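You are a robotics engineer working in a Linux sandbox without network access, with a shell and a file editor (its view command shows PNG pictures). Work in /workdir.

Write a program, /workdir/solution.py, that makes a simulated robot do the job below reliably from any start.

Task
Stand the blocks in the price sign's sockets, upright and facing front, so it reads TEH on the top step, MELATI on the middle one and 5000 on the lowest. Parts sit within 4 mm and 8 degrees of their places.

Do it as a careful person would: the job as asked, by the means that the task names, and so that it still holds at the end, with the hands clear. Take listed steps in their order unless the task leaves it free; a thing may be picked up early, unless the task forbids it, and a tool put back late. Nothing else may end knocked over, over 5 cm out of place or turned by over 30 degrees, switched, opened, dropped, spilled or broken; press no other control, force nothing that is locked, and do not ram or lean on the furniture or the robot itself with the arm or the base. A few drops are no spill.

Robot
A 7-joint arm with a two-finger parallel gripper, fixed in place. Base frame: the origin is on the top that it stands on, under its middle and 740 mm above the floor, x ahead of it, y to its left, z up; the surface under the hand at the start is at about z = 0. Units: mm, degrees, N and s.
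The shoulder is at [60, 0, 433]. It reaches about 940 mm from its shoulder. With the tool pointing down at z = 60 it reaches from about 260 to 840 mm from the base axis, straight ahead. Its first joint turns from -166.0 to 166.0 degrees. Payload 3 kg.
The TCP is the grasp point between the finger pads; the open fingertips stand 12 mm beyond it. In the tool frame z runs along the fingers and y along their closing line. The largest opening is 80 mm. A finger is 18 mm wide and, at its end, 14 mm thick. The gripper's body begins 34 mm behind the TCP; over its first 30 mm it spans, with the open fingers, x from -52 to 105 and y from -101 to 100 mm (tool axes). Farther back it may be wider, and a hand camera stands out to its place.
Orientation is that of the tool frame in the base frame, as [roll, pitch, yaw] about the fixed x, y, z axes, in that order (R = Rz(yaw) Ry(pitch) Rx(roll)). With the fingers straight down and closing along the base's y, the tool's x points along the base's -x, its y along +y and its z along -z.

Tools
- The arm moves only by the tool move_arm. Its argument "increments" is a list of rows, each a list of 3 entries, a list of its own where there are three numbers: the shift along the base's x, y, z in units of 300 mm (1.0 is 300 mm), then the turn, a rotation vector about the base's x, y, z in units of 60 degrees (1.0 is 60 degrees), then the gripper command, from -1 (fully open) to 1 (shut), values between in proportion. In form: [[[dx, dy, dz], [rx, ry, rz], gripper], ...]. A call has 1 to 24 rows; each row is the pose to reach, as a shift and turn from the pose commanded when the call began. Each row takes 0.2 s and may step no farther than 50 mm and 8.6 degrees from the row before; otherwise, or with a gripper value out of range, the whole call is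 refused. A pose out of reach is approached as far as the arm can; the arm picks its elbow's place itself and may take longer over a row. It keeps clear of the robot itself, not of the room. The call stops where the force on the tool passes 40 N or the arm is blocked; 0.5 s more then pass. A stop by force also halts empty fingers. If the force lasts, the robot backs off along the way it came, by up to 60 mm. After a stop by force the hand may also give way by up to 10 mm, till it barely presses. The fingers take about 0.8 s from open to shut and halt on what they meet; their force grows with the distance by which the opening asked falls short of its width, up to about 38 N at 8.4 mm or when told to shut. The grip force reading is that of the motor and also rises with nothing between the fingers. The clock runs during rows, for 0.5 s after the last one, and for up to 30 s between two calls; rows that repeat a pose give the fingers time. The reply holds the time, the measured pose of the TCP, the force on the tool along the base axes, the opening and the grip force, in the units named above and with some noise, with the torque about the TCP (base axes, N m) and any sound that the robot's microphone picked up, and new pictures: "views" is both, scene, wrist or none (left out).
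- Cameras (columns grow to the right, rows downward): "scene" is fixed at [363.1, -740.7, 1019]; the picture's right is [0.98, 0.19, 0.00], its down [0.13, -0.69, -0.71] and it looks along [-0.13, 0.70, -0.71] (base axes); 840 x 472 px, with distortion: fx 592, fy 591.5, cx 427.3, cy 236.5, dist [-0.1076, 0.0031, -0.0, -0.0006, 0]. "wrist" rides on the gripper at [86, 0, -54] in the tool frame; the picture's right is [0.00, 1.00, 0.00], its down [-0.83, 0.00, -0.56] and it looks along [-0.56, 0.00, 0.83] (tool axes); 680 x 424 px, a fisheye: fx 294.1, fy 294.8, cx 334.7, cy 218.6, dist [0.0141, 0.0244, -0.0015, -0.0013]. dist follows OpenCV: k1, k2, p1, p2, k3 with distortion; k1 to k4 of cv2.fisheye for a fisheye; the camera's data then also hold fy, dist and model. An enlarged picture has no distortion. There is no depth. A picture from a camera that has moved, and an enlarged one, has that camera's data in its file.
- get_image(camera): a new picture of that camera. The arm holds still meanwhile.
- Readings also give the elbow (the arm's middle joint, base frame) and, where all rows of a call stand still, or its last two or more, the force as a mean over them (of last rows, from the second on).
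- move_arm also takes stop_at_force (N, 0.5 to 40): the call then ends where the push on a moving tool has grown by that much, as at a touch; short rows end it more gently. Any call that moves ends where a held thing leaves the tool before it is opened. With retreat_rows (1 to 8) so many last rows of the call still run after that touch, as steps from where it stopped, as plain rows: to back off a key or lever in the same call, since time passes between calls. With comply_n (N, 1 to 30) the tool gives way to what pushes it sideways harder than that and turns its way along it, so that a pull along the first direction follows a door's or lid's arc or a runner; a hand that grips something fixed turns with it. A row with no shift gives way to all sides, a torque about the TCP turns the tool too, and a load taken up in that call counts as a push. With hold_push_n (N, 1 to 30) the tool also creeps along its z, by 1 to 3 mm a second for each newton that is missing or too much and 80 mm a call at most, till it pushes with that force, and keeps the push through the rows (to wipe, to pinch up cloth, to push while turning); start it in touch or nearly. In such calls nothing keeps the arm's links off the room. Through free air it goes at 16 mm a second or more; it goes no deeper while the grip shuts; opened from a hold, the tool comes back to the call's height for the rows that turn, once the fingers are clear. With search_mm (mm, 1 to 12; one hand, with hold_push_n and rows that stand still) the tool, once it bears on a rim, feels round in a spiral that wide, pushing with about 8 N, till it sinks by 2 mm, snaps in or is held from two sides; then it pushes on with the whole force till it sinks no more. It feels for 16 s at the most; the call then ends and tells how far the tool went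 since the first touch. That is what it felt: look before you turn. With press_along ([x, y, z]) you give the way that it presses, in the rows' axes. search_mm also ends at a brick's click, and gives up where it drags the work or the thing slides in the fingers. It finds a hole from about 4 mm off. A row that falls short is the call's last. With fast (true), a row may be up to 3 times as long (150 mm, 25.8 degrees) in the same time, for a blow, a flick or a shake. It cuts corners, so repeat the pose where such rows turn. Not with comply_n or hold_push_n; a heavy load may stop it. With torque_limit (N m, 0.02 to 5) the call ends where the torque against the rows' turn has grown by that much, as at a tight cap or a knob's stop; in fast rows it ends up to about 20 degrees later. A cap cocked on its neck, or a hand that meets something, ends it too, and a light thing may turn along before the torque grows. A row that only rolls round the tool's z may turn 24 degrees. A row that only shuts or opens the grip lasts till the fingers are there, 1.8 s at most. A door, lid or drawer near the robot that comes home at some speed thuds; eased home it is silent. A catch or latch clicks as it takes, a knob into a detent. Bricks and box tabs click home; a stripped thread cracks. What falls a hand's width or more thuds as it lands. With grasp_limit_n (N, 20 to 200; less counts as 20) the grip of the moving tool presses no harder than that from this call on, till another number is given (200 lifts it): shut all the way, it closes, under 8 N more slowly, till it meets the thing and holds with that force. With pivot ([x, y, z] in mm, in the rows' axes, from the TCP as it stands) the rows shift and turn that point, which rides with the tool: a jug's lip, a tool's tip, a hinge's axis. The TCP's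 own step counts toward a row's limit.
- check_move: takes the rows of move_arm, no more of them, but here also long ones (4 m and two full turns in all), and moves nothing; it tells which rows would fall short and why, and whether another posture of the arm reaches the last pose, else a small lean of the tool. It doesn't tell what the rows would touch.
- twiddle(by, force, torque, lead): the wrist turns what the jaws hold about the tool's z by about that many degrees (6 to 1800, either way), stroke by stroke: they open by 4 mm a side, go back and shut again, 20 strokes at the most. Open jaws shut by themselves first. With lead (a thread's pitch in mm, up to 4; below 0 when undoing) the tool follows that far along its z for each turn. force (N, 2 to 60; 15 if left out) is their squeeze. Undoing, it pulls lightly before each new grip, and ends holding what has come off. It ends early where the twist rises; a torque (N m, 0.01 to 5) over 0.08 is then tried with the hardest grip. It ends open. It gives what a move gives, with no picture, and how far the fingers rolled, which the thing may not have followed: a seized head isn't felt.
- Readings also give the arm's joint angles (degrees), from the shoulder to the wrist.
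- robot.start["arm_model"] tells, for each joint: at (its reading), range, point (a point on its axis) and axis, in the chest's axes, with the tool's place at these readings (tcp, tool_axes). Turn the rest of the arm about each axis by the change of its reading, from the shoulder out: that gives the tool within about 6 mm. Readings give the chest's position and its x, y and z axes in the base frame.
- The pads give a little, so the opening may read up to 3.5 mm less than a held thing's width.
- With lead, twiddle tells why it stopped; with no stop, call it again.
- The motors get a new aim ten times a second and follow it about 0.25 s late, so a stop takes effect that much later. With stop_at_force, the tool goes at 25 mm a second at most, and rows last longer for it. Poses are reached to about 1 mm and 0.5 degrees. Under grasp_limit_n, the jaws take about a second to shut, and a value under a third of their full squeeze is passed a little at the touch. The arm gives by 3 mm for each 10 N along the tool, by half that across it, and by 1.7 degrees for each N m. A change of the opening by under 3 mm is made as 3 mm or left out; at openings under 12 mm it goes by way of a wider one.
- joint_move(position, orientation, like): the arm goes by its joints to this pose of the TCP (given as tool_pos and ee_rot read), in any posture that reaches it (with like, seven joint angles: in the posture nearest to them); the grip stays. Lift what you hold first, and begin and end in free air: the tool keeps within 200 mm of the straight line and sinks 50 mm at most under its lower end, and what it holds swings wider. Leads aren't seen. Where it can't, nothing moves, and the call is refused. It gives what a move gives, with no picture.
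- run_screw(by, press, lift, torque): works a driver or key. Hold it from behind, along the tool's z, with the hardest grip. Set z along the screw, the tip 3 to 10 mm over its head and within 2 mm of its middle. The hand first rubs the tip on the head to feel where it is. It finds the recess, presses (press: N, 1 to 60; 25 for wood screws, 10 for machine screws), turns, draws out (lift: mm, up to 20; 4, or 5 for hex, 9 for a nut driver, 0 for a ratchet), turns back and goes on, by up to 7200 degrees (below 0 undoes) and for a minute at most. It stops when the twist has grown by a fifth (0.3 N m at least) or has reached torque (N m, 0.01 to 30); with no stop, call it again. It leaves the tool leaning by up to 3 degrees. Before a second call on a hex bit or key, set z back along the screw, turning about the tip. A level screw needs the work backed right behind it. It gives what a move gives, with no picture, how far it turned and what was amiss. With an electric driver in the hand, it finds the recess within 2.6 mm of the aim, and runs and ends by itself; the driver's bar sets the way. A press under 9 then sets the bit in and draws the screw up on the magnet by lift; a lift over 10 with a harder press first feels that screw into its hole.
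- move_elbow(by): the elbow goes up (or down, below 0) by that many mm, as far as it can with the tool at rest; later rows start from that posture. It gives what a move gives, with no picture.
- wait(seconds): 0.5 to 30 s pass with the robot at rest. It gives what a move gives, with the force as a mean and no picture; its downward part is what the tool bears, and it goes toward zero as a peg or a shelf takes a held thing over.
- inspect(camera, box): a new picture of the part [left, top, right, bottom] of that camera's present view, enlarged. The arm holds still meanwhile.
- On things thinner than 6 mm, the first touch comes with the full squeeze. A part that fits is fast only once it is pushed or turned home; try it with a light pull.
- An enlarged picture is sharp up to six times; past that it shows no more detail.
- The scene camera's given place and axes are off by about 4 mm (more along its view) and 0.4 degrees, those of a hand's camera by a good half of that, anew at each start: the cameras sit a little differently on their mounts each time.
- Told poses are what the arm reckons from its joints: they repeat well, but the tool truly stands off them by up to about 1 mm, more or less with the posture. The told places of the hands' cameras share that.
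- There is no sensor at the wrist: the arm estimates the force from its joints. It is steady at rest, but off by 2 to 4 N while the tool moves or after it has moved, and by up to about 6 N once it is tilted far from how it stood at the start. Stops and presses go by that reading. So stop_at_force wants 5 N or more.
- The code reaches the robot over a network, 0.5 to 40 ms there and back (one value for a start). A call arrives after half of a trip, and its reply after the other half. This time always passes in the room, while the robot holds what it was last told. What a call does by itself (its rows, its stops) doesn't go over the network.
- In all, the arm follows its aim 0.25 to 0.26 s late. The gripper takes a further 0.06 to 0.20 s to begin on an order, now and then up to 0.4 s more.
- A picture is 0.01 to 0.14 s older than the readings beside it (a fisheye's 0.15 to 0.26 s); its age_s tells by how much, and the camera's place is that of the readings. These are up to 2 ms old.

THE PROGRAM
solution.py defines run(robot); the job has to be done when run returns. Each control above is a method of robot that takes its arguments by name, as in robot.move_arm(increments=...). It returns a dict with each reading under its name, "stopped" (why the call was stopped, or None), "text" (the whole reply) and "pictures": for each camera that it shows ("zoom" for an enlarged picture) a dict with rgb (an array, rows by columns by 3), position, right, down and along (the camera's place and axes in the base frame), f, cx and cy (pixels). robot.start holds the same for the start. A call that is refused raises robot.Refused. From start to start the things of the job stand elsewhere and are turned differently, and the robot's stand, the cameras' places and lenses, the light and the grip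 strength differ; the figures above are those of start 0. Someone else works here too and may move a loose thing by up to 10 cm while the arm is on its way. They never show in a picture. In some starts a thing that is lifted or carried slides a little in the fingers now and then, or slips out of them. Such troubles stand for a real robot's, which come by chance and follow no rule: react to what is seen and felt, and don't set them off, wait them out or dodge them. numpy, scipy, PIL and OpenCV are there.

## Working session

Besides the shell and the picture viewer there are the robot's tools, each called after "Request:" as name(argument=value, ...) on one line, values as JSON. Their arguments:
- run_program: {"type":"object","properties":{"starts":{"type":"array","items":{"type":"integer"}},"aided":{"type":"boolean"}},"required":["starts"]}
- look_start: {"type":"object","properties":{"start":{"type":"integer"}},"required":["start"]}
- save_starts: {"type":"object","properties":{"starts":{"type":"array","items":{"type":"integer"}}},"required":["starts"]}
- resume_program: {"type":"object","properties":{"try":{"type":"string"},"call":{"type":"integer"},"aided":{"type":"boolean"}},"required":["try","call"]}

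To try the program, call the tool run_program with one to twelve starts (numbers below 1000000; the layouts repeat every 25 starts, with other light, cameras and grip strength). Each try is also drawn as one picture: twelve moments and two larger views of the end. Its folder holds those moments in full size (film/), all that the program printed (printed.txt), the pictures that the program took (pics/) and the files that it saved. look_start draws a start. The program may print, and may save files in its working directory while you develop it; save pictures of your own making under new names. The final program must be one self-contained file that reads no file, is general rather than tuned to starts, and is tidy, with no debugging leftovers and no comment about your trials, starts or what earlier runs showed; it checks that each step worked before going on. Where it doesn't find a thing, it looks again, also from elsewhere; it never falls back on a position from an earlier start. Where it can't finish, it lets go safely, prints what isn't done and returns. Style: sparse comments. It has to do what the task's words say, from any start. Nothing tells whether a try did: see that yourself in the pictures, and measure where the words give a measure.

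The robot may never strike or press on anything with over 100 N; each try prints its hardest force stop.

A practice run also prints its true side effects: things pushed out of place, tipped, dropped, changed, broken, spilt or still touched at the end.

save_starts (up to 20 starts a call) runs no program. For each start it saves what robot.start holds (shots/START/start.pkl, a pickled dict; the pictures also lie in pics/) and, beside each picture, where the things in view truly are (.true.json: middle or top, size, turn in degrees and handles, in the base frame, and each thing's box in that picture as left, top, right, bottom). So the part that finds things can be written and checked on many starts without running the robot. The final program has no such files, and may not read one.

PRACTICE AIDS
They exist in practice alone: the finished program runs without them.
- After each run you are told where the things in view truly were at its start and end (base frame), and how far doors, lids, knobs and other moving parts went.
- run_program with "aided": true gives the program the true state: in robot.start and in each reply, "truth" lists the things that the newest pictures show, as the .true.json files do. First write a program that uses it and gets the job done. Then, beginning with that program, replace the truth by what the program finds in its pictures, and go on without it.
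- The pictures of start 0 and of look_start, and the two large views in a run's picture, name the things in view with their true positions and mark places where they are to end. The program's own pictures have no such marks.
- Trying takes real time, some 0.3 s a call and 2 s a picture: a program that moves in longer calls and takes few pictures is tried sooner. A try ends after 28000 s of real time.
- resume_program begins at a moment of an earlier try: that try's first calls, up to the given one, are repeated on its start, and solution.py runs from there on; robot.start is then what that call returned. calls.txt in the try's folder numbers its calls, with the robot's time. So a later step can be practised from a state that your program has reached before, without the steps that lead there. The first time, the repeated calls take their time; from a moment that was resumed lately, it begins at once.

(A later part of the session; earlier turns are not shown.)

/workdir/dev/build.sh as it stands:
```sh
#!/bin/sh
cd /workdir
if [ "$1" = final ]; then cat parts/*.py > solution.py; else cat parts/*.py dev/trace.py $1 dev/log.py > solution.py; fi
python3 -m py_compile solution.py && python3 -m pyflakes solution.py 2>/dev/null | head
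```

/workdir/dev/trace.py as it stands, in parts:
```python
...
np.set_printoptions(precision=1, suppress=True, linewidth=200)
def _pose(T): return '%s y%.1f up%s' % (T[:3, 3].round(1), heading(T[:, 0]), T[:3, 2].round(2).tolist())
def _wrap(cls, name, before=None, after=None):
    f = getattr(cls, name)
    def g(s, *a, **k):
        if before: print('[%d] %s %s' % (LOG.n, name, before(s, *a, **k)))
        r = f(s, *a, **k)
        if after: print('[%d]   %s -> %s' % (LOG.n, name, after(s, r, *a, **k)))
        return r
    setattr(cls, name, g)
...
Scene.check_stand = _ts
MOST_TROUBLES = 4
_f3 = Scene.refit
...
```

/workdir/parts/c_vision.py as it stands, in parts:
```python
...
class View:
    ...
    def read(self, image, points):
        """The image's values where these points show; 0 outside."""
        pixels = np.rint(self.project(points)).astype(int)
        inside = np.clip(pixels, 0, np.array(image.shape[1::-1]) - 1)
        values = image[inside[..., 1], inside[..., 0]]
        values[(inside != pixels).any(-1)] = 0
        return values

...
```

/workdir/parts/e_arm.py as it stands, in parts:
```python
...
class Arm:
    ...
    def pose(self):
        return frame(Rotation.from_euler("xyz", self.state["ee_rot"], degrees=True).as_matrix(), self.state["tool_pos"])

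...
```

Request:
run_program(starts=[52])

```text
start 52: the program ran to its end; ended at 679 s after 357 calls; force stops 0; side effects: none; picture: runs/019_start52/film.png
truly, at the start (base frame, mm): stepped sign stand middle [487.0, 58.0, 45.0], turned -135.0 degrees; letter block middle [274.0, -89.0, 31.0], turned -134.0 degrees; letter block middle [622.0, 273.0, 31.0], turned -142.0 degrees; letter block middle [375.0, -106.0, 31.0], turned -134.0 degrees; letter block middle [720.0, 242.0, 31.0], turned -142.0 degrees; letter block middle [255.0, -232.0, 31.0], turned -134.0 degrees; letter block middle [713.0, 345.0, 31.0], turned -142.0 degrees; letter block middle [234.0, -131.0, 31.0], turned -134.0 degrees; letter block middle [629.0, 171.0, 31.0], turned -142.0 degrees; letter block middle [335.0, -148.0, 31.0], turned -134.0 degrees; number block middle [766.0, 278.0, 31.0], turned -142.0 degrees; number block middle [668.0, 309.0, 31.0], turned -142.0 degrees; number block middle [194.0, -174.0, 31.0], turned -134.0 degrees; number block middle [675.0, 207.0, 31.0], turned -142.0 degrees; teal letter tray middle [673.0, 256.0, 7.0], turned -142.0 degrees
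truly, at the end (base frame, mm): stepped sign stand middle [487.0, 58.0, 45.0], turned -135.0 degrees; letter block middle [544.0, 56.0, 105.0], turned -135.0 degrees; letter block middle [520.0, 105.0, 73.0], turned -135.0 degrees; letter block middle [490.0, 2.0, 105.0], turned -135.0 degrees; letter block middle [547.0, 131.0, 73.0], turned -135.0 degrees; letter block middle [516.0, 29.0, 105.0], turned -135.0 degrees; letter block middle [494.0, 77.0, 73.0], turned -135.0 degrees; letter block middle [468.0, 51.0, 73.0], turned -135.0 degrees; letter block middle [441.0, 24.0, 73.0], turned -135.0 degrees; letter block middle [414.0, -3.0, 73.0], turned -135.0 degrees; number block middle [486.0, 139.0, 41.0], turned -135.0 degrees; number block middle [432.0, 86.0, 41.0], turned -135.0 degrees; number block middle [405.0, 59.0, 41.0], turned -135.0 degrees; number block middle [459.0, 112.0, 41.0], turned -135.0 degrees; teal letter tray middle [670.0, 259.0, 7.0], turned -142.0 degrees; blue letter tray middle [286.0, -141.0, 7.0], turned -134.0 degrees
q [ -60.   -5.   13.  170.   36.   19. -129.] rest None
[315]   refit E True [0.  1.4 0.  0.  0.  0.2] ev [0.99, 1.0, 0.98]
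[321]   held True vs picked [ 0.  0. -0.  0.  0.  0.] ev [0.73, 0.96, 0.82]
[321]   stand [-0.2  0.1 -0. ] ev [0.8, 0.87, 0.77]
[323]   held True vs picked [ 0.  0. -0.  0.  0.  0.] ev [0.99, 0.98, 0.98]
[323]   stand [0. 0. 0.] ev [0.74, 0.87, 0.66]
[325] let_go block off [ 0.4  0.1  0.2 -0.1 -0.1  0.1] force [-0.9, 1.8, 4.3] press False
[328]   refit E True [-0.4 -0.7  1.   0.8 -0.6  0.2] ev [0.99, 1.0, 0.99]
[328] pick t=632 H [ 376. -105.   31.] cost 16 y [ 0.  0. 15.] tilt 0 play 16 q [-28.  -3.  10. 168.   2.  15. -66.] rest None
[331]   refit H True [-0.9 -0.4  0.   0.   0.   0.5] ev [0.99, 1.0, 0.97]
[337]   held True vs picked [ 0.  0.  0.  0.  0. -0.] ev [0.84, 0.97, 0.89]
[337]   stand [ 0.  -0.2  0.1] ev [0.87, 0.81, 0.71]
[339]   held True vs picked [-0. -0.  0.  0.  0. -0.] ev [0.93, 1.0, 0.91]
[339]   stand [0. 0. 0.] ev [0.81, 0.83, 0.67]
[341] let_go block off [ 0.2  0.3 -0.   0.1 -0.1  0. ] force [-1.3, 1.8, 4.3] press False
[344]   refit H True [-0.1  0.   1.2  0.2  0.2  0.1] ev [0.99, 0.99, 0.99]
[344] survey t=658
[353]   look_at -> True [487.  59.  65.] eye [400. -29. 330.]
[355]   look_at -> True [487.  59.  65.] eye [362. 182. 299.]
[357]   survey -> stand [487.1  58.4  -0. ] y-134.8 up[0.0, 0.0, 1.0] tight [] reseat [-0.31, 1.87, -2.14, -0.21, -0.03, 0.13] trays ['[672.5 257.6  -0. ] y-141.3 up[0.0, 0.0, 1.0]', '[ 285.9 -141.2   -0. ] y46.2 up[0.0, -0.0, 1.0]'] clutter [(array([866., 463.]), array([140.,  76.]))] wall 679 y45
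      5 0.93 [486.4 139.3  42. ] y-134.2 up[0.0, -0.01, 1.0] k=0
      0 0.93 [459.2 112.4  42.4] y-134.2 up[-0.0, -0.0, 1.0] k=1
      0 0.93 [432.8  85.5  41.9] y-135.0 up[0.0, 0.0, 1.0] k=2
      M 0.87 [548.2 131.   74.1] y-133.9 up[-0.01, -0.0, 1.0] k=4
      E 0.92 [521.5 104.2  73.5] y-134.5 up[-0.02, 0.0, 1.0] k=5
      L 0.95 [494.6  77.3  74.4] y-133.5 up[-0.02, 0.01, 1.0] k=6
      A 0.88 [468.4  50.8  73.7] y-135.2 up[-0.0, 0.0, 1.0] k=7
      T 0.94 [441.6  24.4  74. ] y-134.8 up[0.01, 0.0, 1.0] k=8
      I 0.96 [414.7  -2.8  73.7] y-135.4 up[-0.0, 0.01, 1.0] k=9
      T 0.94 [544.   56.2 105.8] y-134.2 up[-0.0, -0.01, 1.0] k=10
      E 0.93 [516.7  28.9 106. ] y-134.2 up[0.01, -0.0, 1.0] k=11
      H 0.94 [490.4   2.5 105.8] y-134.3 up[0.0, -0.0, 1.0] k=12
      0 0.91 [406.   58.7  41.3] y-135.6 up[-0.01, 0.02, 1.0] k=3
The sign reads TEH MELATI 5000.
real 1059 s, cpu 85 s
```

View /workdir/runs/019_start52/film.png

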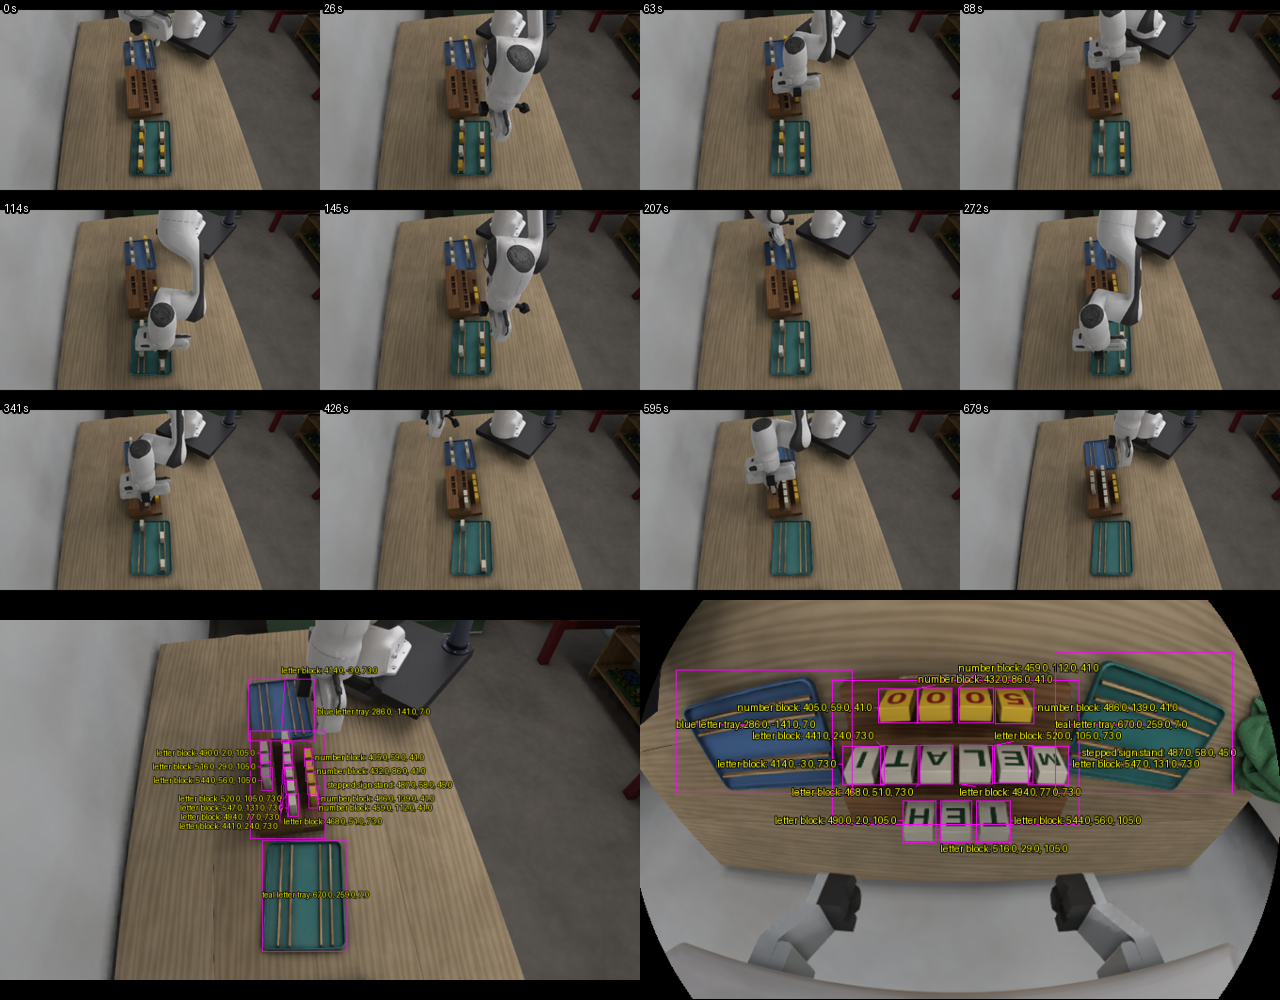

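```bash
cd /workdir && grep -v "^      " runs/019*/printed.txt | cut -c1-170 | head -130
```

```text
[0] survey t=0
[8]   look_at -> True [484.  59.  65.] eye [396. -29. 327.]
[10]   look_at -> True [484.  59.  65.] eye [358. 183. 296.]
[15]   look_at -> True [676. 254.  35.] eye [550. 377. 269.]
[19]   look_at -> True [ 287. -142.   35.] eye [194. -55. 241.]
[21]   survey -> stand [487.4  58.   -0. ] y-134.9 up[0.0, 0.0, 1.0] tight [] reseat [-0.53, 2.06, -2.16, -0.2, -0.03, 0.13] trays ['[676.1 253.7   0. ] y-142.0 up[-0.0, 
[21] pick t=34 5 [768. 278.  31.] cost 44 y [ 0.  0. 21.] tilt 0 play 16 q [ 19.  54.   3.  69.  -3.  57. -15.] rest None
[25]   refit 5 True [-0.9  0.6  0.   0.   0.   0.4] ev [0.96, 0.91, 0.93]
[30]   held True vs picked [ 0. -0.  0. -0.  0.  0.] ev [0.94, 1.0, 0.91]
[30]   stand [-0.4  0.6 -0. ] ev [0.94, 0.93, 0.95]
[32]   held True vs picked [ 0. -0. -0. -0.  0.  0.] ev [0.93, 1.0, 0.91]
[32]   stand [0. 0. 0.] ev [0.78, 0.88, 0.69]
[34] let_go block off [ 0.2  0.1 -0.1 -0.1 -0.1  0.2] force [-0.1, 1.1, 2.2] press False
[37]   refit 5 True [ 0.2 -0.2  0.5  0.5  0.1  0.5] ev [0.97, 0.92, 0.93]
[37] pick t=70 0 [678. 206.  31.] cost 23 y [ 0.  0. 21.] tilt 0 play 16 q [ 21.  35.  -3. 104.   2.  41. -21.] rest None
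[40]   refit 0 True [-1.9  0.8  0.  -0.   0.   1.3] ev [0.97, 0.94, 0.94]
[45]   held True vs picked [-0.  0. -0. -0.  0.  0.] ev [0.86, 1.0, 0.89]
[45]   stand [ 0.4 -0.1 -0. ] ev [0.93, 0.91, 0.94]
[47]   held True vs picked [ 0.  0.  0. -0.  0.  0.] ev [0.92, 0.99, 0.89]
[47]   stand [0. 0. 0.] ev [0.8, 0.89, 0.85]
[49] let_go block off [-0.1  0.  -0.2 -0.2  0.1 -0.1] force [-2.4, -0.2, 3.6] press False
[52]   refit 0 True [-0.3 -0.5  0.2  0.8  0.2 -0.1] ev [0.96, 0.86, 0.91]
[52] pick t=102 0 [669. 309.  31.] cost 28 y [ 0.  0. 21.] tilt 0 play 16 q [ 28.  40.  -1.  95.   1.  45. -12.] rest None
[55]   refit 0 True [-0.4  0.6  0.   0.   0.   0.7] ev [0.97, 0.92, 0.93]
   [58] move_arm t=116.9 STOPPED: stopped in row 6: the held thing left the tool; the commande []
Looking again: the block has slipped out of the fingers.
[58] survey t=117
[68]   look_at -> True [487.  58.  65.] eye [400. -30. 330.]
[70]   look_at -> True [487.  58.  65.] eye [361. 182. 299.]
[75]   look_at -> True [676. 254.  35.] eye [550. 379. 269.]
[79]   look_at -> True [ 286. -142.   35.] eye [193. -54. 241.]
[81]   survey -> stand [487.1  58.5  -0. ] y-134.9 up[0.0, 0.0, 1.0] tight [] reseat [-0.2, 1.95, -2.41, -0.22, -0.02, 0.12] trays ['[675.5 254.    0. ] y-141.9 up[0.0, -
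[81] pick t=153 0 [673. 313.  31.] cost 43 y [ 0.  0. 21.] tilt 0 play 16 q [24. 41.  3. 94. -3. 46. -9.] rest None
[85]   refit 0 True [-0.9  0.2  0.   0.   0.   0.8] ev [0.98, 0.96, 0.95]
[90]   held True vs picked [ 0. -0. -0. -0.  0.  0.] ev [0.9, 1.0, 0.9]
[90]   stand [0.2 0.2 0. ] ev [0.96, 0.92, 0.93]
[92]   held True vs picked [ 0. -0.  0.  0.  0.  0.] ev [0.94, 1.0, 0.88]
[92]   stand [0. 0. 0.] ev [0.77, 0.87, 0.82]
[94] let_go block off [ 0.4  0.2 -0.4  0.1 -0.1  0.2] force [-1.9, 0.3, 5.9] press False
[97]   refit 0 True [-0.1  0.1  0.7  0.6  0.1 -0.1] ev [0.97, 0.93, 0.94]
[97] pick t=191 0 [ 195. -173.   31.] cost 112 x [ 0.   6.5 21. ] tilt 30 play 16 q [-49.  -7.  -0. 167.  -4.  50.  -3.] rest [380. 360.  27.] y-45.0 up[0.0, 0.0, 1.0]
[100]   refit 0 True [-1.1 -0.6  0.   0.   0.  -0.2] ev [0.99, 0.99, 0.95]
[106]   held True vs picked [-0. -0. -0. -0.  0.  0.] ev [0.98, 0.99, 0.99]
   [108] move_arm t=224.3 STOPPED: stopped in row 4: the force on the tool changed by as much a []
[108] let_go block off [ 0.2  0.4  0.5  0.  -0.3 -0. ] force [0.3, 0.5, -1.1] press False
[111]   refit 0 True [ 0.6  0.7 -0.   0.  -0.  -0.1] ev [0.99, 0.99, 0.97]
[112] pick t=229 0 [381. 361.  27.] cost 34 y [ 0.  0. 21.] tilt 0 play 16 q [ 50.  14.  -1. 141.   1.  26. -87.] rest None
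[115]   refit 0 True [-1.1  1.   0.  -0.   0.   0.5] ev [0.92, 0.99, 0.94]
[121]   held True vs picked [ 0.  0. -0.  0. -0. -0.] ev [0.97, 1.0, 0.97]
[121]   stand [-0.2  0.3  0. ] ev [0.88, 0.92, 0.91]
[123]   held True vs picked [-0. -0.  0.  0. -0. -0.] ev [0.9, 1.0, 0.84]
[123]   stand [0. 0. 0.] ev [0.83, 0.9, 0.79]
[125] let_go block off [ 0.2  0.6 -0.4 -0.1  0.1  0. ] force [0.3, 0.3, 3.2] press False
[128]   refit 0 True [ 0.1 -0.3  0.3  0.3 -0.5 -0.1] ev [0.96, 0.9, 0.93]
[128] pick t=260 M [721. 242.  31.] cost 14 y [ 0.  0. 15.] tilt 0 play 16 q [ 20.  44.  -0.  89.   0.  47. -18.] rest None
[131]   refit M True [-0.8  0.3  0.   0.   0.   0.6] ev [0.99, 1.0, 0.97]
   [134] move_arm t=274.8 STOPPED: stopped in row 4: the held thing left the tool; the commande []
Looking again: the block has slipped out of the fingers.
[134] survey t=275
[144]   look_at -> True [487.  59.  65.] eye [400. -30. 330.]
[146]   look_at -> True [487.  59.  65.] eye [361. 183. 299.]
[153]   look_at -> True [ 257. -230.   31.] eye [ 104. -142.  265.]
[158]   look_at -> True [716. 346.  31.] eye [559. 502. 222.]
[160]   survey -> stand [487.2  58.7  -0. ] y-134.8 up[0.0, 0.0, 1.0] tight [] reseat [0.13, 1.86, -2.2, -0.22, -0.02, 0.11] trays ['[675.6 254.3   0. ] y-141.8 up[0.0, -
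[160] pick t=316 M [725. 245.  31.] cost 17 y [ 0.  0. 15.] tilt 0 play 16 q [ 20.  45.   1.  87.  -1.  48. -18.] rest None
[163]   refit M True [-2.7  0.6  0.  -0.   0.   0.3] ev [0.99, 1.0, 0.97]
[169]   held True vs picked [ 0.  0. -0. -0.  0.  0.] ev [0.98, 0.93, 0.99]
[169]   stand [-0.5  0.1 -0. ] ev [0.95, 0.92, 0.94]
[171]   held True vs picked [ 0.  0.  0. -0.  0.  0.] ev [0.97, 0.9, 0.97]
[171]   stand [0. 0. 0.] ev [0.94, 0.88, 0.96]
[173] let_go block off [ 0.5  0.5  0.1  0.1 -0.2  0.1] force [0.1, 1.7, 2.9] press False
[176]   refit M True [-0.5  0.1  0.4 -0.2  0.1 -0. ] ev [0.99, 0.98, 0.98]
[176] pick t=348 E [623. 273.  31.] cost 7 y [ 0.  0. 15.] tilt 0 play 16 q [ 26.  32.  -0. 110.   0.  38. -12.] rest None
[179]   refit E True [-1.3  2.1 -0.   0.  -0.   0.7] ev [0.99, 1.0, 0.97]
[185]   held True vs picked [ 0.  0.  0.  0.  0. -0.] ev [0.6, 0.93, 0.78]
[185]   stand [-0.3  0.2  0. ] ev [0.9, 0.91, 0.91]
[187]   held True vs picked [ 0.  0. -0.  0.  0. -0.] ev [0.99, 0.98, 0.99]
[187]   stand [0. 0. 0.] ev [0.89, 0.85, 0.95]
[189] let_go block off [ 0.4  0.1 -0.8  0.1  0.  -0.1] force [-0.9, 0.4, 3.1] press False
[192]   refit E True [-0.4  0.2  0.7  0.2 -0.7  0. ] ev [0.98, 0.96, 0.96]
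[192] pick t=379 L [714. 345.  31.] cost 17 y [ 0.  0. 15.] tilt 0 play 16 q [ 29.  50.  -1.  77.   1.  53. -12.] rest None
[195]   refit L True [-2.1  2.4  0.   0.   0.  -1.4] ev [0.99, 1.0, 0.97]
   [198] move_arm t=393.6 STOPPED: stopped in row 4: the held thing left the tool; the commande []
Looking again: the block has slipped out of the fingers.
[198] survey t=394
[208]   look_at -> True [487.  59.  65.] eye [400. -29. 330.]
[210]   look_at -> True [487.  59.  65.] eye [361. 183. 298.]
[216]   look_at -> True [673. 257.  35.] eye [548. 381. 268.]
[220]   look_at -> True [ 257. -230.   31.] eye [ 103. -143.  265.]
[222]   survey -> stand [486.8  58.7  -0. ] y-134.8 up[0.0, 0.0, 1.0] tight [] reseat [-0.33, 2.06, -2.17, -0.18, 0.03, 0.09] trays ['[673.  256.9  -0. ] y-142.0 up[-0.0,
[222] pick t=430 L [715. 350.  31.] cost 34 y [ 0.  0. 15.] tilt 0 play 16 q [26. 51.  3. 76. -3. 53. -9.] rest None
[226]   refit L True [-0.8  0.8  0.   0.   0.   0.3] ev [0.99, 1.0, 0.97]
[232]   held True vs picked [0. 0. 0. 0. 0. 0.] ev [0.65, 0.94, 0.79]
[232]   stand [ 0.3  0.1 -0. ] ev [0.87, 0.91, 0.91]
[234]   held True vs picked [0. 0. 0. 0. 0. 0.] ev [0.93, 0.94, 0.9]
[234]   stand [0. 0. 0.] ev [0.82, 0.87, 0.92]
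[236] let_go block off [ 0.5  0.4 -0.7  0.  -0.1 -0. ] force [-0.1, -0.2, 4.4] press False
[239]   refit L True [-0.3  0.1  0.7  0.1  0.1 -0.3] ev [0.99, 0.98, 0.98]
[239] pick t=466 A [ 235. -132.   31.] cost 95 y [ 0.  0. 15.] tilt 10 play 16 q [-41.   7.  24. 158. 148. -23. -33.] rest None
[242]   refit A True [ 0.3  0.7  0.  -0.   0.  -0.5] ev [0.99, 1.0, 0.98]
   REFUSED joint_move it found no way there; nothing moved
   REFUSED joint_move it found no way there; nothing moved
[252]   held True vs picked [ 0.  0. -0.  0. -0. -0.] ev [0.81, 0.86, 0.89]
[252]   stand [ 0.4 -0.2 -0.1] ev [0.94, 0.91, 0.95]
[254]   held True vs picked [ 0.  0. -0.  0. -0. -0.] ev [0.81, 0.76, 0.79]
[254]   stand [0. 0. 0.] ev [0.82, 0.68, 0.95]
   [256] move_arm t=500.8 STOPPED: stopped in row 5: the force on the tool changed by as much a []
[256] let_go block off [ 0.2 -0.2  0.4  0.  -0.1 -0.1] force [-0.2, 0.9, -0.3] press False
[259]   refit A True [-0.2 -0.4  1.3 -0.8  0.3 -0.3] ev [0.99, 1.0, 0.98]
[259] pick t=504 T [629. 173.  31.] cost 38 y [-6.  0. 15.] tilt 0 play 16 q [   2.   30.   15.  116.  -13.   36. -192.] rest None
[262]   refit T True [-2.1 -0.3  0.   0.   0.  -0.2] ev [0.99, 1.0, 0.98]
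[268]   held True vs picked [0. 0. 0. 0. 0. 0.] ev [0.98, 0.95, 0.98]
[268]   stand [ 0.  -0.  -0.1] ev [0.95, 0.9, 0.94]
[270]   held True vs picked [ 0.  0.  0. -0.  0.  0.] ev [0.89, 0.84, 0.89]
[270]   stand [0. 0. 0.] ev [0.85, 0.8, 0.93]
   [272] move_arm t=531.6 STOPPED: stopped in row 5: the force on the tool changed by as much a []
[272] let_go block off [-0.5 -0.3 -0.1 -0.  -0.3 -0.2] force [0.2, 0.6, -0.1] press False
[275]   refit T True [-0.5  0.4  0.7 -0.3  0.1 -0.7] ev [0.99, 1.0, 0.98]
[275] pick t=535 I [ 336. -147.   31.] cost 55 y [ 0.  0. 15.] tilt 10 play 16 q [-22.  -5.  -7. 168. -29.  22. -48.] rest None
[279]   refit I True [-0.4 -0.9  0.   0.   0.   0.5] ev [0.99, 1.0, 0.97]
[285]   held True vs picked [ 0. -0.  0.  0.  0. -0.] ev [0.86, 0.99, 0.9]
[285]   stand [0.  0.5 0.2] ev [0.96, 0.88, 0.89]
[287]   held True vs picked [ 0.  0. -0.  0.  0. -0.] ev [0.83, 1.0, 0.67]
[287]   stand [0. 0. 0.] ev [0.95, 0.74, 0.86]
[289] let_go block off [-0.3 -0.1  0.   0.1 -0.1 -0.2] force [-1.7, 0.2, 4.5] press False
[292]   refit I True [-0.2  0.2  1.1  0.3 -0.3 -0.1] ev [0.99, 1.0, 0.98]
[292] pick t=568 T [274. -87.  31.] cost 82 y [0. 0. 8.] tilt 10 play 16 q [ -39.    5.   -7.  162. -139.  -16.   54.] rest None
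[295]   refit T True [ 0.9 -2.4  0.  -0.  -0.   2.3] ev [0.99, 0.99, 0.98]
   REFUSED joint_move it found no way there; nothing moved
   REFUSED joint_move it found no way there; nothing moved
```

```bash
cd /workdir && ls runs/019*/ runs/019*/film && python3 - <<'EOF'
s=open('dev/trace.py').read()
s=s.replace("def _pose(T)","""import builtins as _b
_tf = open('trace.txt', 'w', buffering=1)
def print(*a):
    _b.print(*a, file=_tf)
    if str(a[0]).startswith(('Looking', 'Not done', 'The sign', 'While', 'real')): _b.print(*a)
def _pose(T)""",1)
s=s.replace("MOST_TROUBLES = 4","MOST_TROUBLES = 7")
s+='''_wrap(Arm, 'feel_for_hole', lambda s: 'z %.1f' % s.pose[2, 3], lambda s, r: 'z %.1f' % s.pose[2, 3])
'''
open('dev/trace.py','w').write(s)
open('dev/sum.py','w').write('''# sum.py RUN... : the unusual events in the traces
import sys,glob,re
for run in sys.argv[1:]:
  for d in sorted(glob.glob(f'/workdir/runs/{run}*')):
    L=open(d+'/trace.txt').read().split('\\n'); print('=====',d.split('/')[-1],'refused',sum('REFUSED' in l for l in L),'looks',sum('look_at' in l for l in L),'surveys',sum('survey t=' in l for l in L))
    nums=lambda s:[abs(float(x)) for x in re.findall(r'-?\\d+\\.\\d*',s)]
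    lo=[1,1,1]; last=''
    for l in L:
        show=any(k in l for k in ('Looking','Not done','The sign','While','real','feel_for','press True','False [','held False','look_at -> False','None 0.76'))
        if ' pick ' in l: last=l; show='rest None' not in l
        if 'vs picked' in l and max(nums(l.split('vs picked')[1].split('ev')[0]))>.1: show=True
        if ' refit ' in l and max(nums(l.split('ev')[0].split(None,4)[-1]))>3.5: show=True
        if 'survey ->' in l and 'tight []' not in l: print(l[:90])
        for i,k in enumerate((' refit ',' stand [',' held ')):
            if k in l and ' ev ' in l: lo[i]=min(lo[i],*nums(l.split(' ev ')[1])[:2 if i==1 else 3])
        if 'Looking' in l: print('   after',last[:110])
        if show: print(l[:175])
    print('least evidence refit/stand/held',lo)
''')
EOF
dev/build.sh
```

```text
runs/019_start52/:
calls.txt
film
film.png
log.pkl
pics
printed.txt
solution.py

runs/019_start52/film:
00_0s.png
01_26s.png
02_63s.png
03_88s.png
04_114s.png
05_145s.png
06_207s.png
07_272s.png
08_341s.png
09_426s.png
10_595s.png
11_679s.png
```

Request:
run_program(starts=[59,73,71,57])

```text
start 59: the program ran to its end; ended at 811 s after 416 calls; force stops 0; side effects: none; picture: runs/020_start59/film.png
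truly, at the start (base frame, mm): stepped sign stand middle [571.0, 116.0, 45.0], turned 126.0 degrees; letter block middle [322.0, 41.0, 31.0], turned -122.0 degrees; letter block middle [663.0, 370.0, 31.0], turned -154.0 degrees; letter block middle [425.0, 45.0, 31.0], turned -122.0 degrees; letter block middle [753.0, 320.0, 31.0], turned -154.0 degrees; letter block middle [332.0, -102.0, 31.0], turned -122.0 degrees; letter block middle [767.0, 421.0, 31.0], turned -154.0 degrees; letter block middle [291.0, -8.0, 31.0], turned -122.0 degrees; letter block middle [649.0, 269.0, 31.0], turned -154.0 degrees; letter block middle [394.0, -4.0, 31.0], turned -122.0 degrees; number block middle [805.0, 345.0, 31.0], turned -154.0 degrees; number block middle [715.0, 396.0, 31.0], turned -154.0 degrees; number block middle [260.0, -57.0, 31.0], turned -122.0 degrees; number block middle [701.0, 294.0, 31.0], turned -154.0 degrees; blue letter tray middle [345.0, -7.0, 7.0], turned -122.0 degrees
truly, at the end (base frame, mm): stepped sign stand middle [571.0, 116.0, 45.0], turned 126.0 degrees; letter block middle [559.0, 61.0, 105.0], turned 126.0 degrees; letter block middle [611.0, 74.0, 73.0], turned 126.0 degrees; letter block middle [515.0, 121.0, 105.0], turned 126.0 degrees; letter block middle [634.0, 43.0, 73.0], turned 126.0 degrees; letter block middle [537.0, 91.0, 105.0], turned 126.0 degrees; letter block middle [589.0, 105.0, 73.0], turned 126.0 degrees; letter block middle [566.0, 136.0, 73.0], turned 126.0 degrees; letter block middle [544.0, 166.0, 73.0], turned 126.0 degrees; letter block middle [521.0, 197.0, 73.0], turned 126.0 degrees; number block middle [651.0, 103.0, 41.0], turned 126.0 degrees; number block middle [607.0, 165.0, 41.0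], turned 126.0 degrees; number block middle [585.0, 195.0, 41.0], turned 126.0 degrees; number block middle [629.0, 134.0, 41.0], turned 126.0 degrees; blue letter tray middle [345.0, -7.0, 7.0], turned -122.0 degrees; teal letter tray middle [709.0, 343.0, 7.0], turned -154.0 degrees
Looking again: the block has slipped out of the fingers.
Looking again: the block has slipped out of the fingers.
The sign reads TEH MELATI 5000.
real 1268 s, cpu 115 s

start 73: the program ran to its end; ended at 1107 s after 635 calls; force stops 0; side effects: none; picture: runs/020_start73/film.png
truly, at the start (base frame, mm): stepped sign stand middle [306.0, -98.0, 45.0], turned -91.0 degrees; letter block middle [245.0, -373.0, 31.0], turned -83.0 degrees; letter block middle [275.0, 175.0, 31.0], turned -87.0 degrees; letter block middle [323.0, -306.0, 31.0], turned -83.0 degrees; letter block middle [358.0, 237.0, 31.0], turned -87.0 degrees; letter block middle [343.0, -478.0, 31.0], turned -83.0 degrees; letter block middle [270.0, 291.0, 31.0], turned -87.0 degrees; letter block middle [252.0, -431.0, 31.0], turned -83.0 degrees; letter block middle [363.0, 121.0, 31.0], turned -87.0 degrees; letter block middle [330.0, -363.0, 31.0], turned -83.0 degrees; number block middle [355.0, 295.0, 31.0], turned -87.0 degrees; number block middle [273.0, 233.0, 31.0], turned -87.0 degrees; number block middle [259.0, -488.0, 31.0], turned -83.0 degrees; number block middle [360.0, 179.0, 31.0], turned -87.0 degrees; blue letter tray middle [294.0, -397.0, 7.0], turned -83.0 degrees
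truly, at the end (base frame, mm): stepped sign stand middle [306.0, -98.0, 45.0], turned -91.0 degrees; letter block middle [296.0, -154.0, 73.0], turned -91.0 degrees; letter block middle [348.0, -99.0, 105.0], turned -91.0 degrees; letter block middle [347.0, -137.0, 105.0], turned -91.0 degrees; letter block middle [300.0, -3.0, 73.0], turned -91.0 degrees; letter block middle [299.0, -41.0, 73.0], turned -91.0 degrees; letter block middle [298.0, -79.0, 73.0], turned -91.0 degrees; letter block middle [298.0, -117.0, 73.0], turned -91.0 degrees; letter block middle [348.0, -61.0, 105.0], turned -91.0 degrees; letter block middle [296.0, -192.0, 73.0], turned -91.0 degrees; number block middle [249.0, -40.0, 41.0], turned -91.0 degrees; number block middle [248.0, -116.0, 41.0], turned -91.0 degrees; number block middle [248.0, -79.0, 41.0], turned -91.0 degrees; number block middle [247.0, -154.0, 41.0], turned -91.0 degrees; blue letter tray middle [294.0, -397.0, 7.0], turned -83.0 degrees; teal letter tray middle [319.0, 206.0, 7.0], turned -87.0 degrees
Looking again: the stand is no longer where it was.
Looking again: the block met something on its way to the socket.
Looking again: the block met something on its way to the socket.
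Looking again: the block met something on its way to the socket.
Looking again: the block met something on its way to the socket.
Looking again: the arm was stopped on its way.
Looking again: the block has slipped out of the fingers.
The sign reads TEH MELATI 5000.
real 2058 s, cpu 176 s

start 71: the program ran to its end; ended at 682 s after 339 calls; force stops 0; side effects: none; picture: runs/020_start71/film.png
truly, at the start (base frame, mm): stepped sign stand middle [396.0, -299.0, 45.0], turned -175.0 degrees; letter block middle [116.0, -240.0, 31.0], turned -161.0 degrees; letter block middle [680.0, -262.0, 31.0], turned 177.0 degrees; letter block middle [199.0, -301.0, 31.0], turned -161.0 degrees; letter block middle [734.0, -350.0, 31.0], turned 177.0 degrees; letter block middle [34.0, -359.0, 31.0], turned -161.0 degrees; letter block middle [796.0, -268.0, 31.0], turned 177.0 degrees; letter block middle [61.0, -259.0, 31.0], turned -161.0 degrees; letter block middle [618.0, -344.0, 31.0], turned 177.0 degrees; letter block middle [144.0, -320.0, 31.0], turned -161.0 degrees; number block middle [792.0, -352.0, 31.0], turned 177.0 degrees; number block middle [738.0, -265.0, 31.0], turned 177.0 degrees; number block middle [6.0, -279.0, 31.0], turned -161.0 degrees; number block middle [676.0, -347.0, 31.0], turned 177.0 degrees
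truly, at the end (base frame, mm): stepped sign stand middle [396.0, -299.0, 45.0], turned -175.0 degrees; letter block middle [437.0, -338.0, 105.0], turned -175.0 degrees; letter block middle [451.0, -286.0, 73.0], turned -175.0 degrees; letter block middle [361.0, -344.0, 105.0], turned -175.0 degrees; letter block middle [490.0, -283.0, 73.0], turned -175.0 degrees; letter block middle [399.0, -341.0, 105.0], turned -175.0 degrees; letter block middle [414.0, -290.0, 73.0], turned -175.0 degrees; letter block middle [376.0, -293.0, 73.0], turned -175.0 degrees; letter block middle [339.0, -296.0, 73.0], turned -175.0 degrees; letter block middle [301.0, -300.0, 73.0], turned -175.0 degrees; number block middle [448.0, -237.0, 41.0], turned -175.0 degrees; number block middle [334.0, -247.0, 41.0], turned -175.0 degrees; number block middle [372.0, -243.0, 41.0], turned -176.0 degrees; number block middle [409.0, -239.0, 41.0], turned -175.0 degrees; blue letter tray middle [103.0, -292.0, 7.0], turned -161.0 degrees; teal letter tray middle [707.0, -308.0, 7.0], turned 177.0 degrees
Looking again: the block has slipped out of the fingers.
The sign reads TEH MELATI 5000.
real 1060 s, cpu 103 s

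start 57: the program ran to its end; ended at 653 s after 342 calls; force stops 0; side effects: none; picture: runs/020_start57/film.png
truly, at the start (base frame, mm): stepped sign stand middle [284.0, 383.0, 45.0], turned -84.0 degrees; letter block middle [247.0, 129.0, 31.0], turned -84.0 degrees; letter block middle [258.0, 684.0, 31.0], turned -98.0 degrees; letter block middle [325.0, 196.0, 31.0], turned -84.0 degrees; letter block middle [351.0, 729.0, 31.0], turned -98.0 degrees; letter block middle [344.0, 23.0, 31.0], turned -84.0 degrees; letter block middle [275.0, 799.0, 31.0], turned -98.0 degrees; letter block middle [253.0, 72.0, 31.0], turned -84.0 degrees; letter block middle [334.0, 615.0, 31.0], turned -98.0 degrees; letter block middle [331.0, 139.0, 31.0], turned -84.0 degrees; number block middle [359.0, 787.0, 31.0], turned -98.0 degrees; number block middle [267.0, 742.0, 31.0], turned -98.0 degrees; number block middle [260.0, 14.0, 31.0], turned -84.0 degrees; number block middle [343.0, 672.0, 31.0], turned -98.0 degrees; blue letter tray middle [295.0, 105.0, 7.0], turned -84.0 degrees
truly, at the end (base frame, mm): stepped sign stand middle [284.0, 383.0, 45.0], turned -84.0 degrees; letter block middle [247.0, 129.0, 31.0], turned -84.0 degrees; letter block middle [258.0, 684.0, 31.0], turned -98.0 degrees; letter block middle [325.0, 196.0, 31.0], turned -84.0 degrees; letter block middle [351.0, 729.0, 31.0], turned -98.0 degrees; letter block middle [344.0, 23.0, 31.0], turned -84.0 degrees; letter block middle [275.0, 799.0, 31.0], turned -98.0 degrees; letter block middle [253.0, 72.0, 31.0], turned -84.0 degrees; letter block middle [334.0, 615.0, 31.0], turned -98.0 degrees; letter block middle [331.0, 139.0, 31.0],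 turned -84.0 degrees; number block middle [221.0, 434.0, 41.0], turned -84.0 degrees; number block middle [229.0, 358.0, 41.0], turned -84.0 degrees; number block middle [260.0, 14.0, 31.0], turned -84.0 degrees; number block middle [225.0, 396.0, 41.0], turned -84.0 degrees; blue letter tray middle [295.0, 105.0, 7.0], turned -84.0 degrees
Looking again: the hand met something on its way to a block.
Looking again: the hand met something on its way to a block.
Looking again: the hand met something on its way to a block.
Looking again: the hand met something on its way to a block.
Looking again: the hand met something on its way to a block.
Looking again: the hand met something on its way to a block.
Looking again: the hand met something on its way to a block.
Looking again: the hand met something on its way to a block.
Not done: 0 of 5000, M of MELATI, E of MELATI, L of MELATI, A of MELATI, T of MELATI, I of MELATI, T of TEH, E of TEH, H of TEH.
real 912 s, cpu 122 s
```

```bash
cd /workdir && python3 dev/sum.py 020
```

```text
===== 020_start57 refused 0 looks 48 surveys 8
   after [57] pick t=119 0 [261.  13.  29.] cost 147 y [ 6.  0. 24.] tilt 9 play 16 q [ -17.    2.    0.  161. -156.  -
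Looking again: the hand met something on its way to a block.
[100]   held False vs picked [-3.   0.1 -2.2 -0.   9.9  0. ] ev [0.96, 0.96, 0.9]
[103]   held True vs picked [-3.2  0.2 -2.4 -0.   9.9  0. ] ev [0.9, 0.94, 0.51]
   after [125] pick t=251 0 [260.  13.  30.] cost 147 y [-6.  0. 24.] tilt 10 play 16 q [ 13.   2.  14. 163. 151. -21. 
Looking again: the hand met something on its way to a block.
   after [160] pick t=312 0 [259.  14.  31.] cost 148 y [ 6.  0. 24.] tilt 10 play 16 q [   3.    3.  -21.  161. -153. 
Looking again: the hand met something on its way to a block.
   after [195] pick t=374 0 [260.  13.  30.] cost 183 y [ 6.  0. 24.] tilt 9 play 16 q [   3.    3.  -20.  161. -155.  
Looking again: the hand met something on its way to a block.
   after [230] pick t=438 0 [259.  14.  31.] cost 188 y [ 6.  0. 24.] tilt 10 play 16 q [   0.    3.  -18.  161. -153. 
Looking again: the hand met something on its way to a block.
   after [265] pick t=505 0 [260.  13.  29.] cost 189 y [-6.  0. 24.] tilt 10 play 16 q [ 17.   2.   9. 162. 153. -22. 
Looking again: the hand met something on its way to a block.
   after [301] pick t=570 0 [260.  14.  31.] cost 191 y [-6.  0. 24.] tilt 20 play 16 q [  24.    7.   16.  163.  136. 
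Looking again: the hand met something on its way to a block.
   after [336] pick t=639 0 [260.  14.  30.] cost 225 y [ 6.  0. 24.] tilt 10 play 16 q [  -4.    3.  -13.  161. -155. 
Looking again: the hand met something on its way to a block.
Not done: 0 of 5000, M of MELATI, E of MELATI, L of MELATI, A of MELATI, T of MELATI, I of MELATI, T of TEH, E of TEH, H of TEH.
real 912 s, cpu 122 s
least evidence refit/stand/held [0.77, 0.77, 0.51]
===== 020_start59 refused 5 looks 27 surveys 4
[37]   held False vs picked [-1.7  0.2  2.   0.   9.2  0. ] ev [0.97, 1.0, 0.87]
[41]   held True vs picked [-1.4  0.2  2.6  0.   9.2  0. ] ev [0.42, 0.88, 0.81]
[111]   held False vs picked [ 3.9  0.1  5.7 -0.  21.5 -0. ] ev [0.9, 0.99, 0.76]
   after [96] pick t=191 0 [260. -57.  31.] cost 122 y [-6.  0. 24.] tilt 10 play 16 q [-23.   6.  26. 158. 154. -25. -
Looking again: the block has slipped out of the fingers.
[154] pick t=295 0 [301. 384.   8.] cost 207 x [  0. -11.  15.] tilt 50 play 16 q [ 59.  24.  16. 134. -68.  62. -24.] rest [380. 360.  27.] y45.0 up[0.0, 0.0, 1.0]
   after [169] pick t=330 0 [379. 360.  27.] cost 38 y [ 0.  0. 21.] tilt 0 play 16 q [ 50.  13.  -1. 141.   1.  25.   
Looking again: the block has slipped out of the fingers.
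[226]   held False vs picked [-3.   0.2 -0.6 -0.  -0.8  0. ] ev [0.85, 0.81, 0.6]
[228]   held True vs picked [-3.1  0.5 -0.7 -0.  -0.8  0. ] ev [0.83, 0.79, 0.57]
[230]   held False vs picked [ 0.  0. -0. -0. -0. -0.] ev [0.41, 0.7, 0.23]
[233]   held False vs picked [-3.1  0.1 -0.9 -0.  -0.5  0. ] ev [0.84, 0.82, 0.61]
[235]   held True vs picked [-3.3  0.4 -0.9 -0.  -0.5  0. ] ev [0.82, 0.8, 0.56]
[237]   held True vs picked [-3.3  0.3 -0.9 -0.  -0.5  0. ] ev [0.39, 0.64, 0.22]
[239] feel_for_hole z 70.3
[240]   feel_for_hole -> z 61.7
      None 0.76 [578.4 121.9  32. ] y34.5 up[0.56, -0.81, 0.17] k=None
The sign reads TEH MELATI 5000.
real 1268 s, cpu 115 s
least evidence refit/stand/held [0.81, 0.44, 0.22]
===== 020_start71 refused 6 looks 10 surveys 3
[31]   held False vs picked [ 0.5  0.4  0.9  0.   6.1 -0. ] ev [0.98, 0.99, 0.96]
[34]   held False vs picked [-1.5  0.4  2.7  0.   2.8 -0. ] ev [0.98, 1.0, 0.96]
[36]   held True vs picked [-1.6  0.3  2.8  0.   2.8 -0. ] ev [0.99, 1.0, 0.99]
[38]   held True vs picked [-1.4  0.6  2.7  0.   2.8 -0. ] ev [0.97, 0.99, 0.94]
   after [58] pick t=118 0 [ 739. -265.   31.] cost 30 y [ 0.  0. 21.] tilt 0 play 16 q [-22.  48.   1.  81.  -1.  51. 
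Looking again: the block has slipped out of the fingers.
[112] pick t=216 E [ 681. -262.   31.] cost 13 y [ 0.  0. 15.] tilt 0 play 16 q [-21.  39.  -2.  98.   2.  43. -21.] rest [540. -40.  27.] y180.0 up[0.0, 0.0, 1.0]
[127] pick t=267 M [ 735. -350.   31.] cost 17 y [ 0.  0. 15.] tilt 0 play 16 q [-28.  55.   1.  68.  -1.  57. -24.] rest [ 200. -520.   27.] y135.0 up[0.0, 0.0, 1.0]
[142] pick t=320 0 [ 725. -295.   17.] cost 172 x [ 0. -9. 15.] tilt 30 play 16 q [ -45.   62.   22.   65.   10.   66. -111.] rest [ 520. -140.   27.] y90.0 up[0.0, 0.0, 1.0]
[215]   held True vs picked [-2.4 -0.   0.8  0.  -0.1  0. ] ev [0.89, 0.84, 0.8]
[217]   held True vs picked [-2.2  0.2  0.5  0.  -0.1 -0. ] ev [0.88, 0.94, 0.9]
The sign reads TEH MELATI 5000.
real 1060 s, cpu 103 s
least evidence refit/stand/held [0.81, 0.74, 0.59]
===== 020_start73 refused 69 looks 36 surveys 9
[23]   survey -> stand [306.1 -97.6   0. ] y-90.8 up[-0.0, 0.0, 1.0] tight [0] reseat [1.8
   after [23] pick t=50 5 [355. 297.  31.] cost 146 x [ 0.  0. 24.] tilt 10 play 16 q [  36.    7.    8.  147.    9.   
Looking again: the stand is no longer where it was.
[76]   survey -> stand [305.8 -97.5   0. ] y-90.8 up[-0.0, -0.0, 1.0] tight [0] reseat [2.
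[83]   held False vs picked [-1.2 -0.1  1.1  0.  -4.2 -0. ] ev [0.93, 0.94, 0.84]
[91]   held False vs picked [  0.2   0.    5.    0.  -17.2  -0. ] ev [0.96, 0.93, 0.91]
[97]   held False vs picked [-1.7  0.1  1.1  0.  -4.1 -0. ] ev [1.0, 1.0, 1.0]
[103]   held False vs picked [  0.5   0.2   5.3   0.  -17.4  -0. ] ev [0.96, 0.93, 0.91]
[105]   held True vs picked [ -0.3   0.1   5.1   0.  -17.4  -0. ] ev [1.0, 0.92, 0.87]
[110]   refit 5 True [ 3.7 -0.  -0.   0.   0.   0.2] ev [0.97, 0.91, 0.9]
   after [111] pick t=186 5 [ 524. -140.   27.] cost 121 x [0. 0. 8.] tilt 10 play 16 q [-18.  18.   2. 133.  -5.  38. 
Looking again: the block met something on its way to the socket.
[166]   survey -> stand [305.6 -97.7   0. ] y-90.9 up[-0.0, -0.0, 1.0] tight [0] reseat [1
   after [111] pick t=186 5 [ 524. -140.   27.] cost 121 x [0. 0. 8.] tilt 10 play 16 q [-18.  18.   2. 133.  -5.  38. 
Looking again: the block met something on its way to the socket.
[209]   survey -> stand [306.2 -97.7   0. ] y-90.9 up[-0.0, -0.0, 1.0] tight [0] reseat [2
   after [111] pick t=186 5 [ 524. -140.   27.] cost 121 x [0. 0. 8.] tilt 10 play 16 q [-18.  18.   2. 133.  -5.  38. 
Looking again: the block met something on its way to the socket.
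[252]   survey -> stand [306.2 -97.6   0. ] y-90.8 up[-0.0, -0.0, 1.0] tight [0] reseat [1
   after [111] pick t=186 5 [ 524. -140.   27.] cost 121 x [0. 0. 8.] tilt 10 play 16 q [-18.  18.   2. 133.  -5.  38. 
Looking again: the block met something on its way to the socket.
[295]   survey -> stand [306.1 -97.8   0. ] y-90.8 up[-0.0, -0.0, 1.0] tight [0] reseat [1
   after [306] pick t=501 5 [ 521. -140.   27.] cost 159 x [ 0.  -6.5 15. ] tilt 30 play 16 q [-20.  24.  -1. 121.  14.
Looking again: the arm was stopped on its way.
[355]   survey -> stand [306.1 -97.9   0. ] y-90.9 up[-0.0, -0.0, 1.0] tight [0] reseat [1
[362] feel_for_hole z 64.6
[363]   feel_for_hole -> z 55.9
[386] let_go block off [ 0.1  0.4  2.6 -0.   0.  -0.2] force [-1.1, -0.6, 1.8] press True
   after [471] pick t=802 L [272. 292.  31.] cost 71 y [ 0.  0. 15.] tilt 0 play 16 q [ 62.   0.  -8. 163.   0.  17. -3
Looking again: the block has slipped out of the fingers.
The sign reads TEH MELATI 5000.
real 2058 s, cpu 176 s
least evidence refit/stand/held [0.73, 0.29, 0.31]
```

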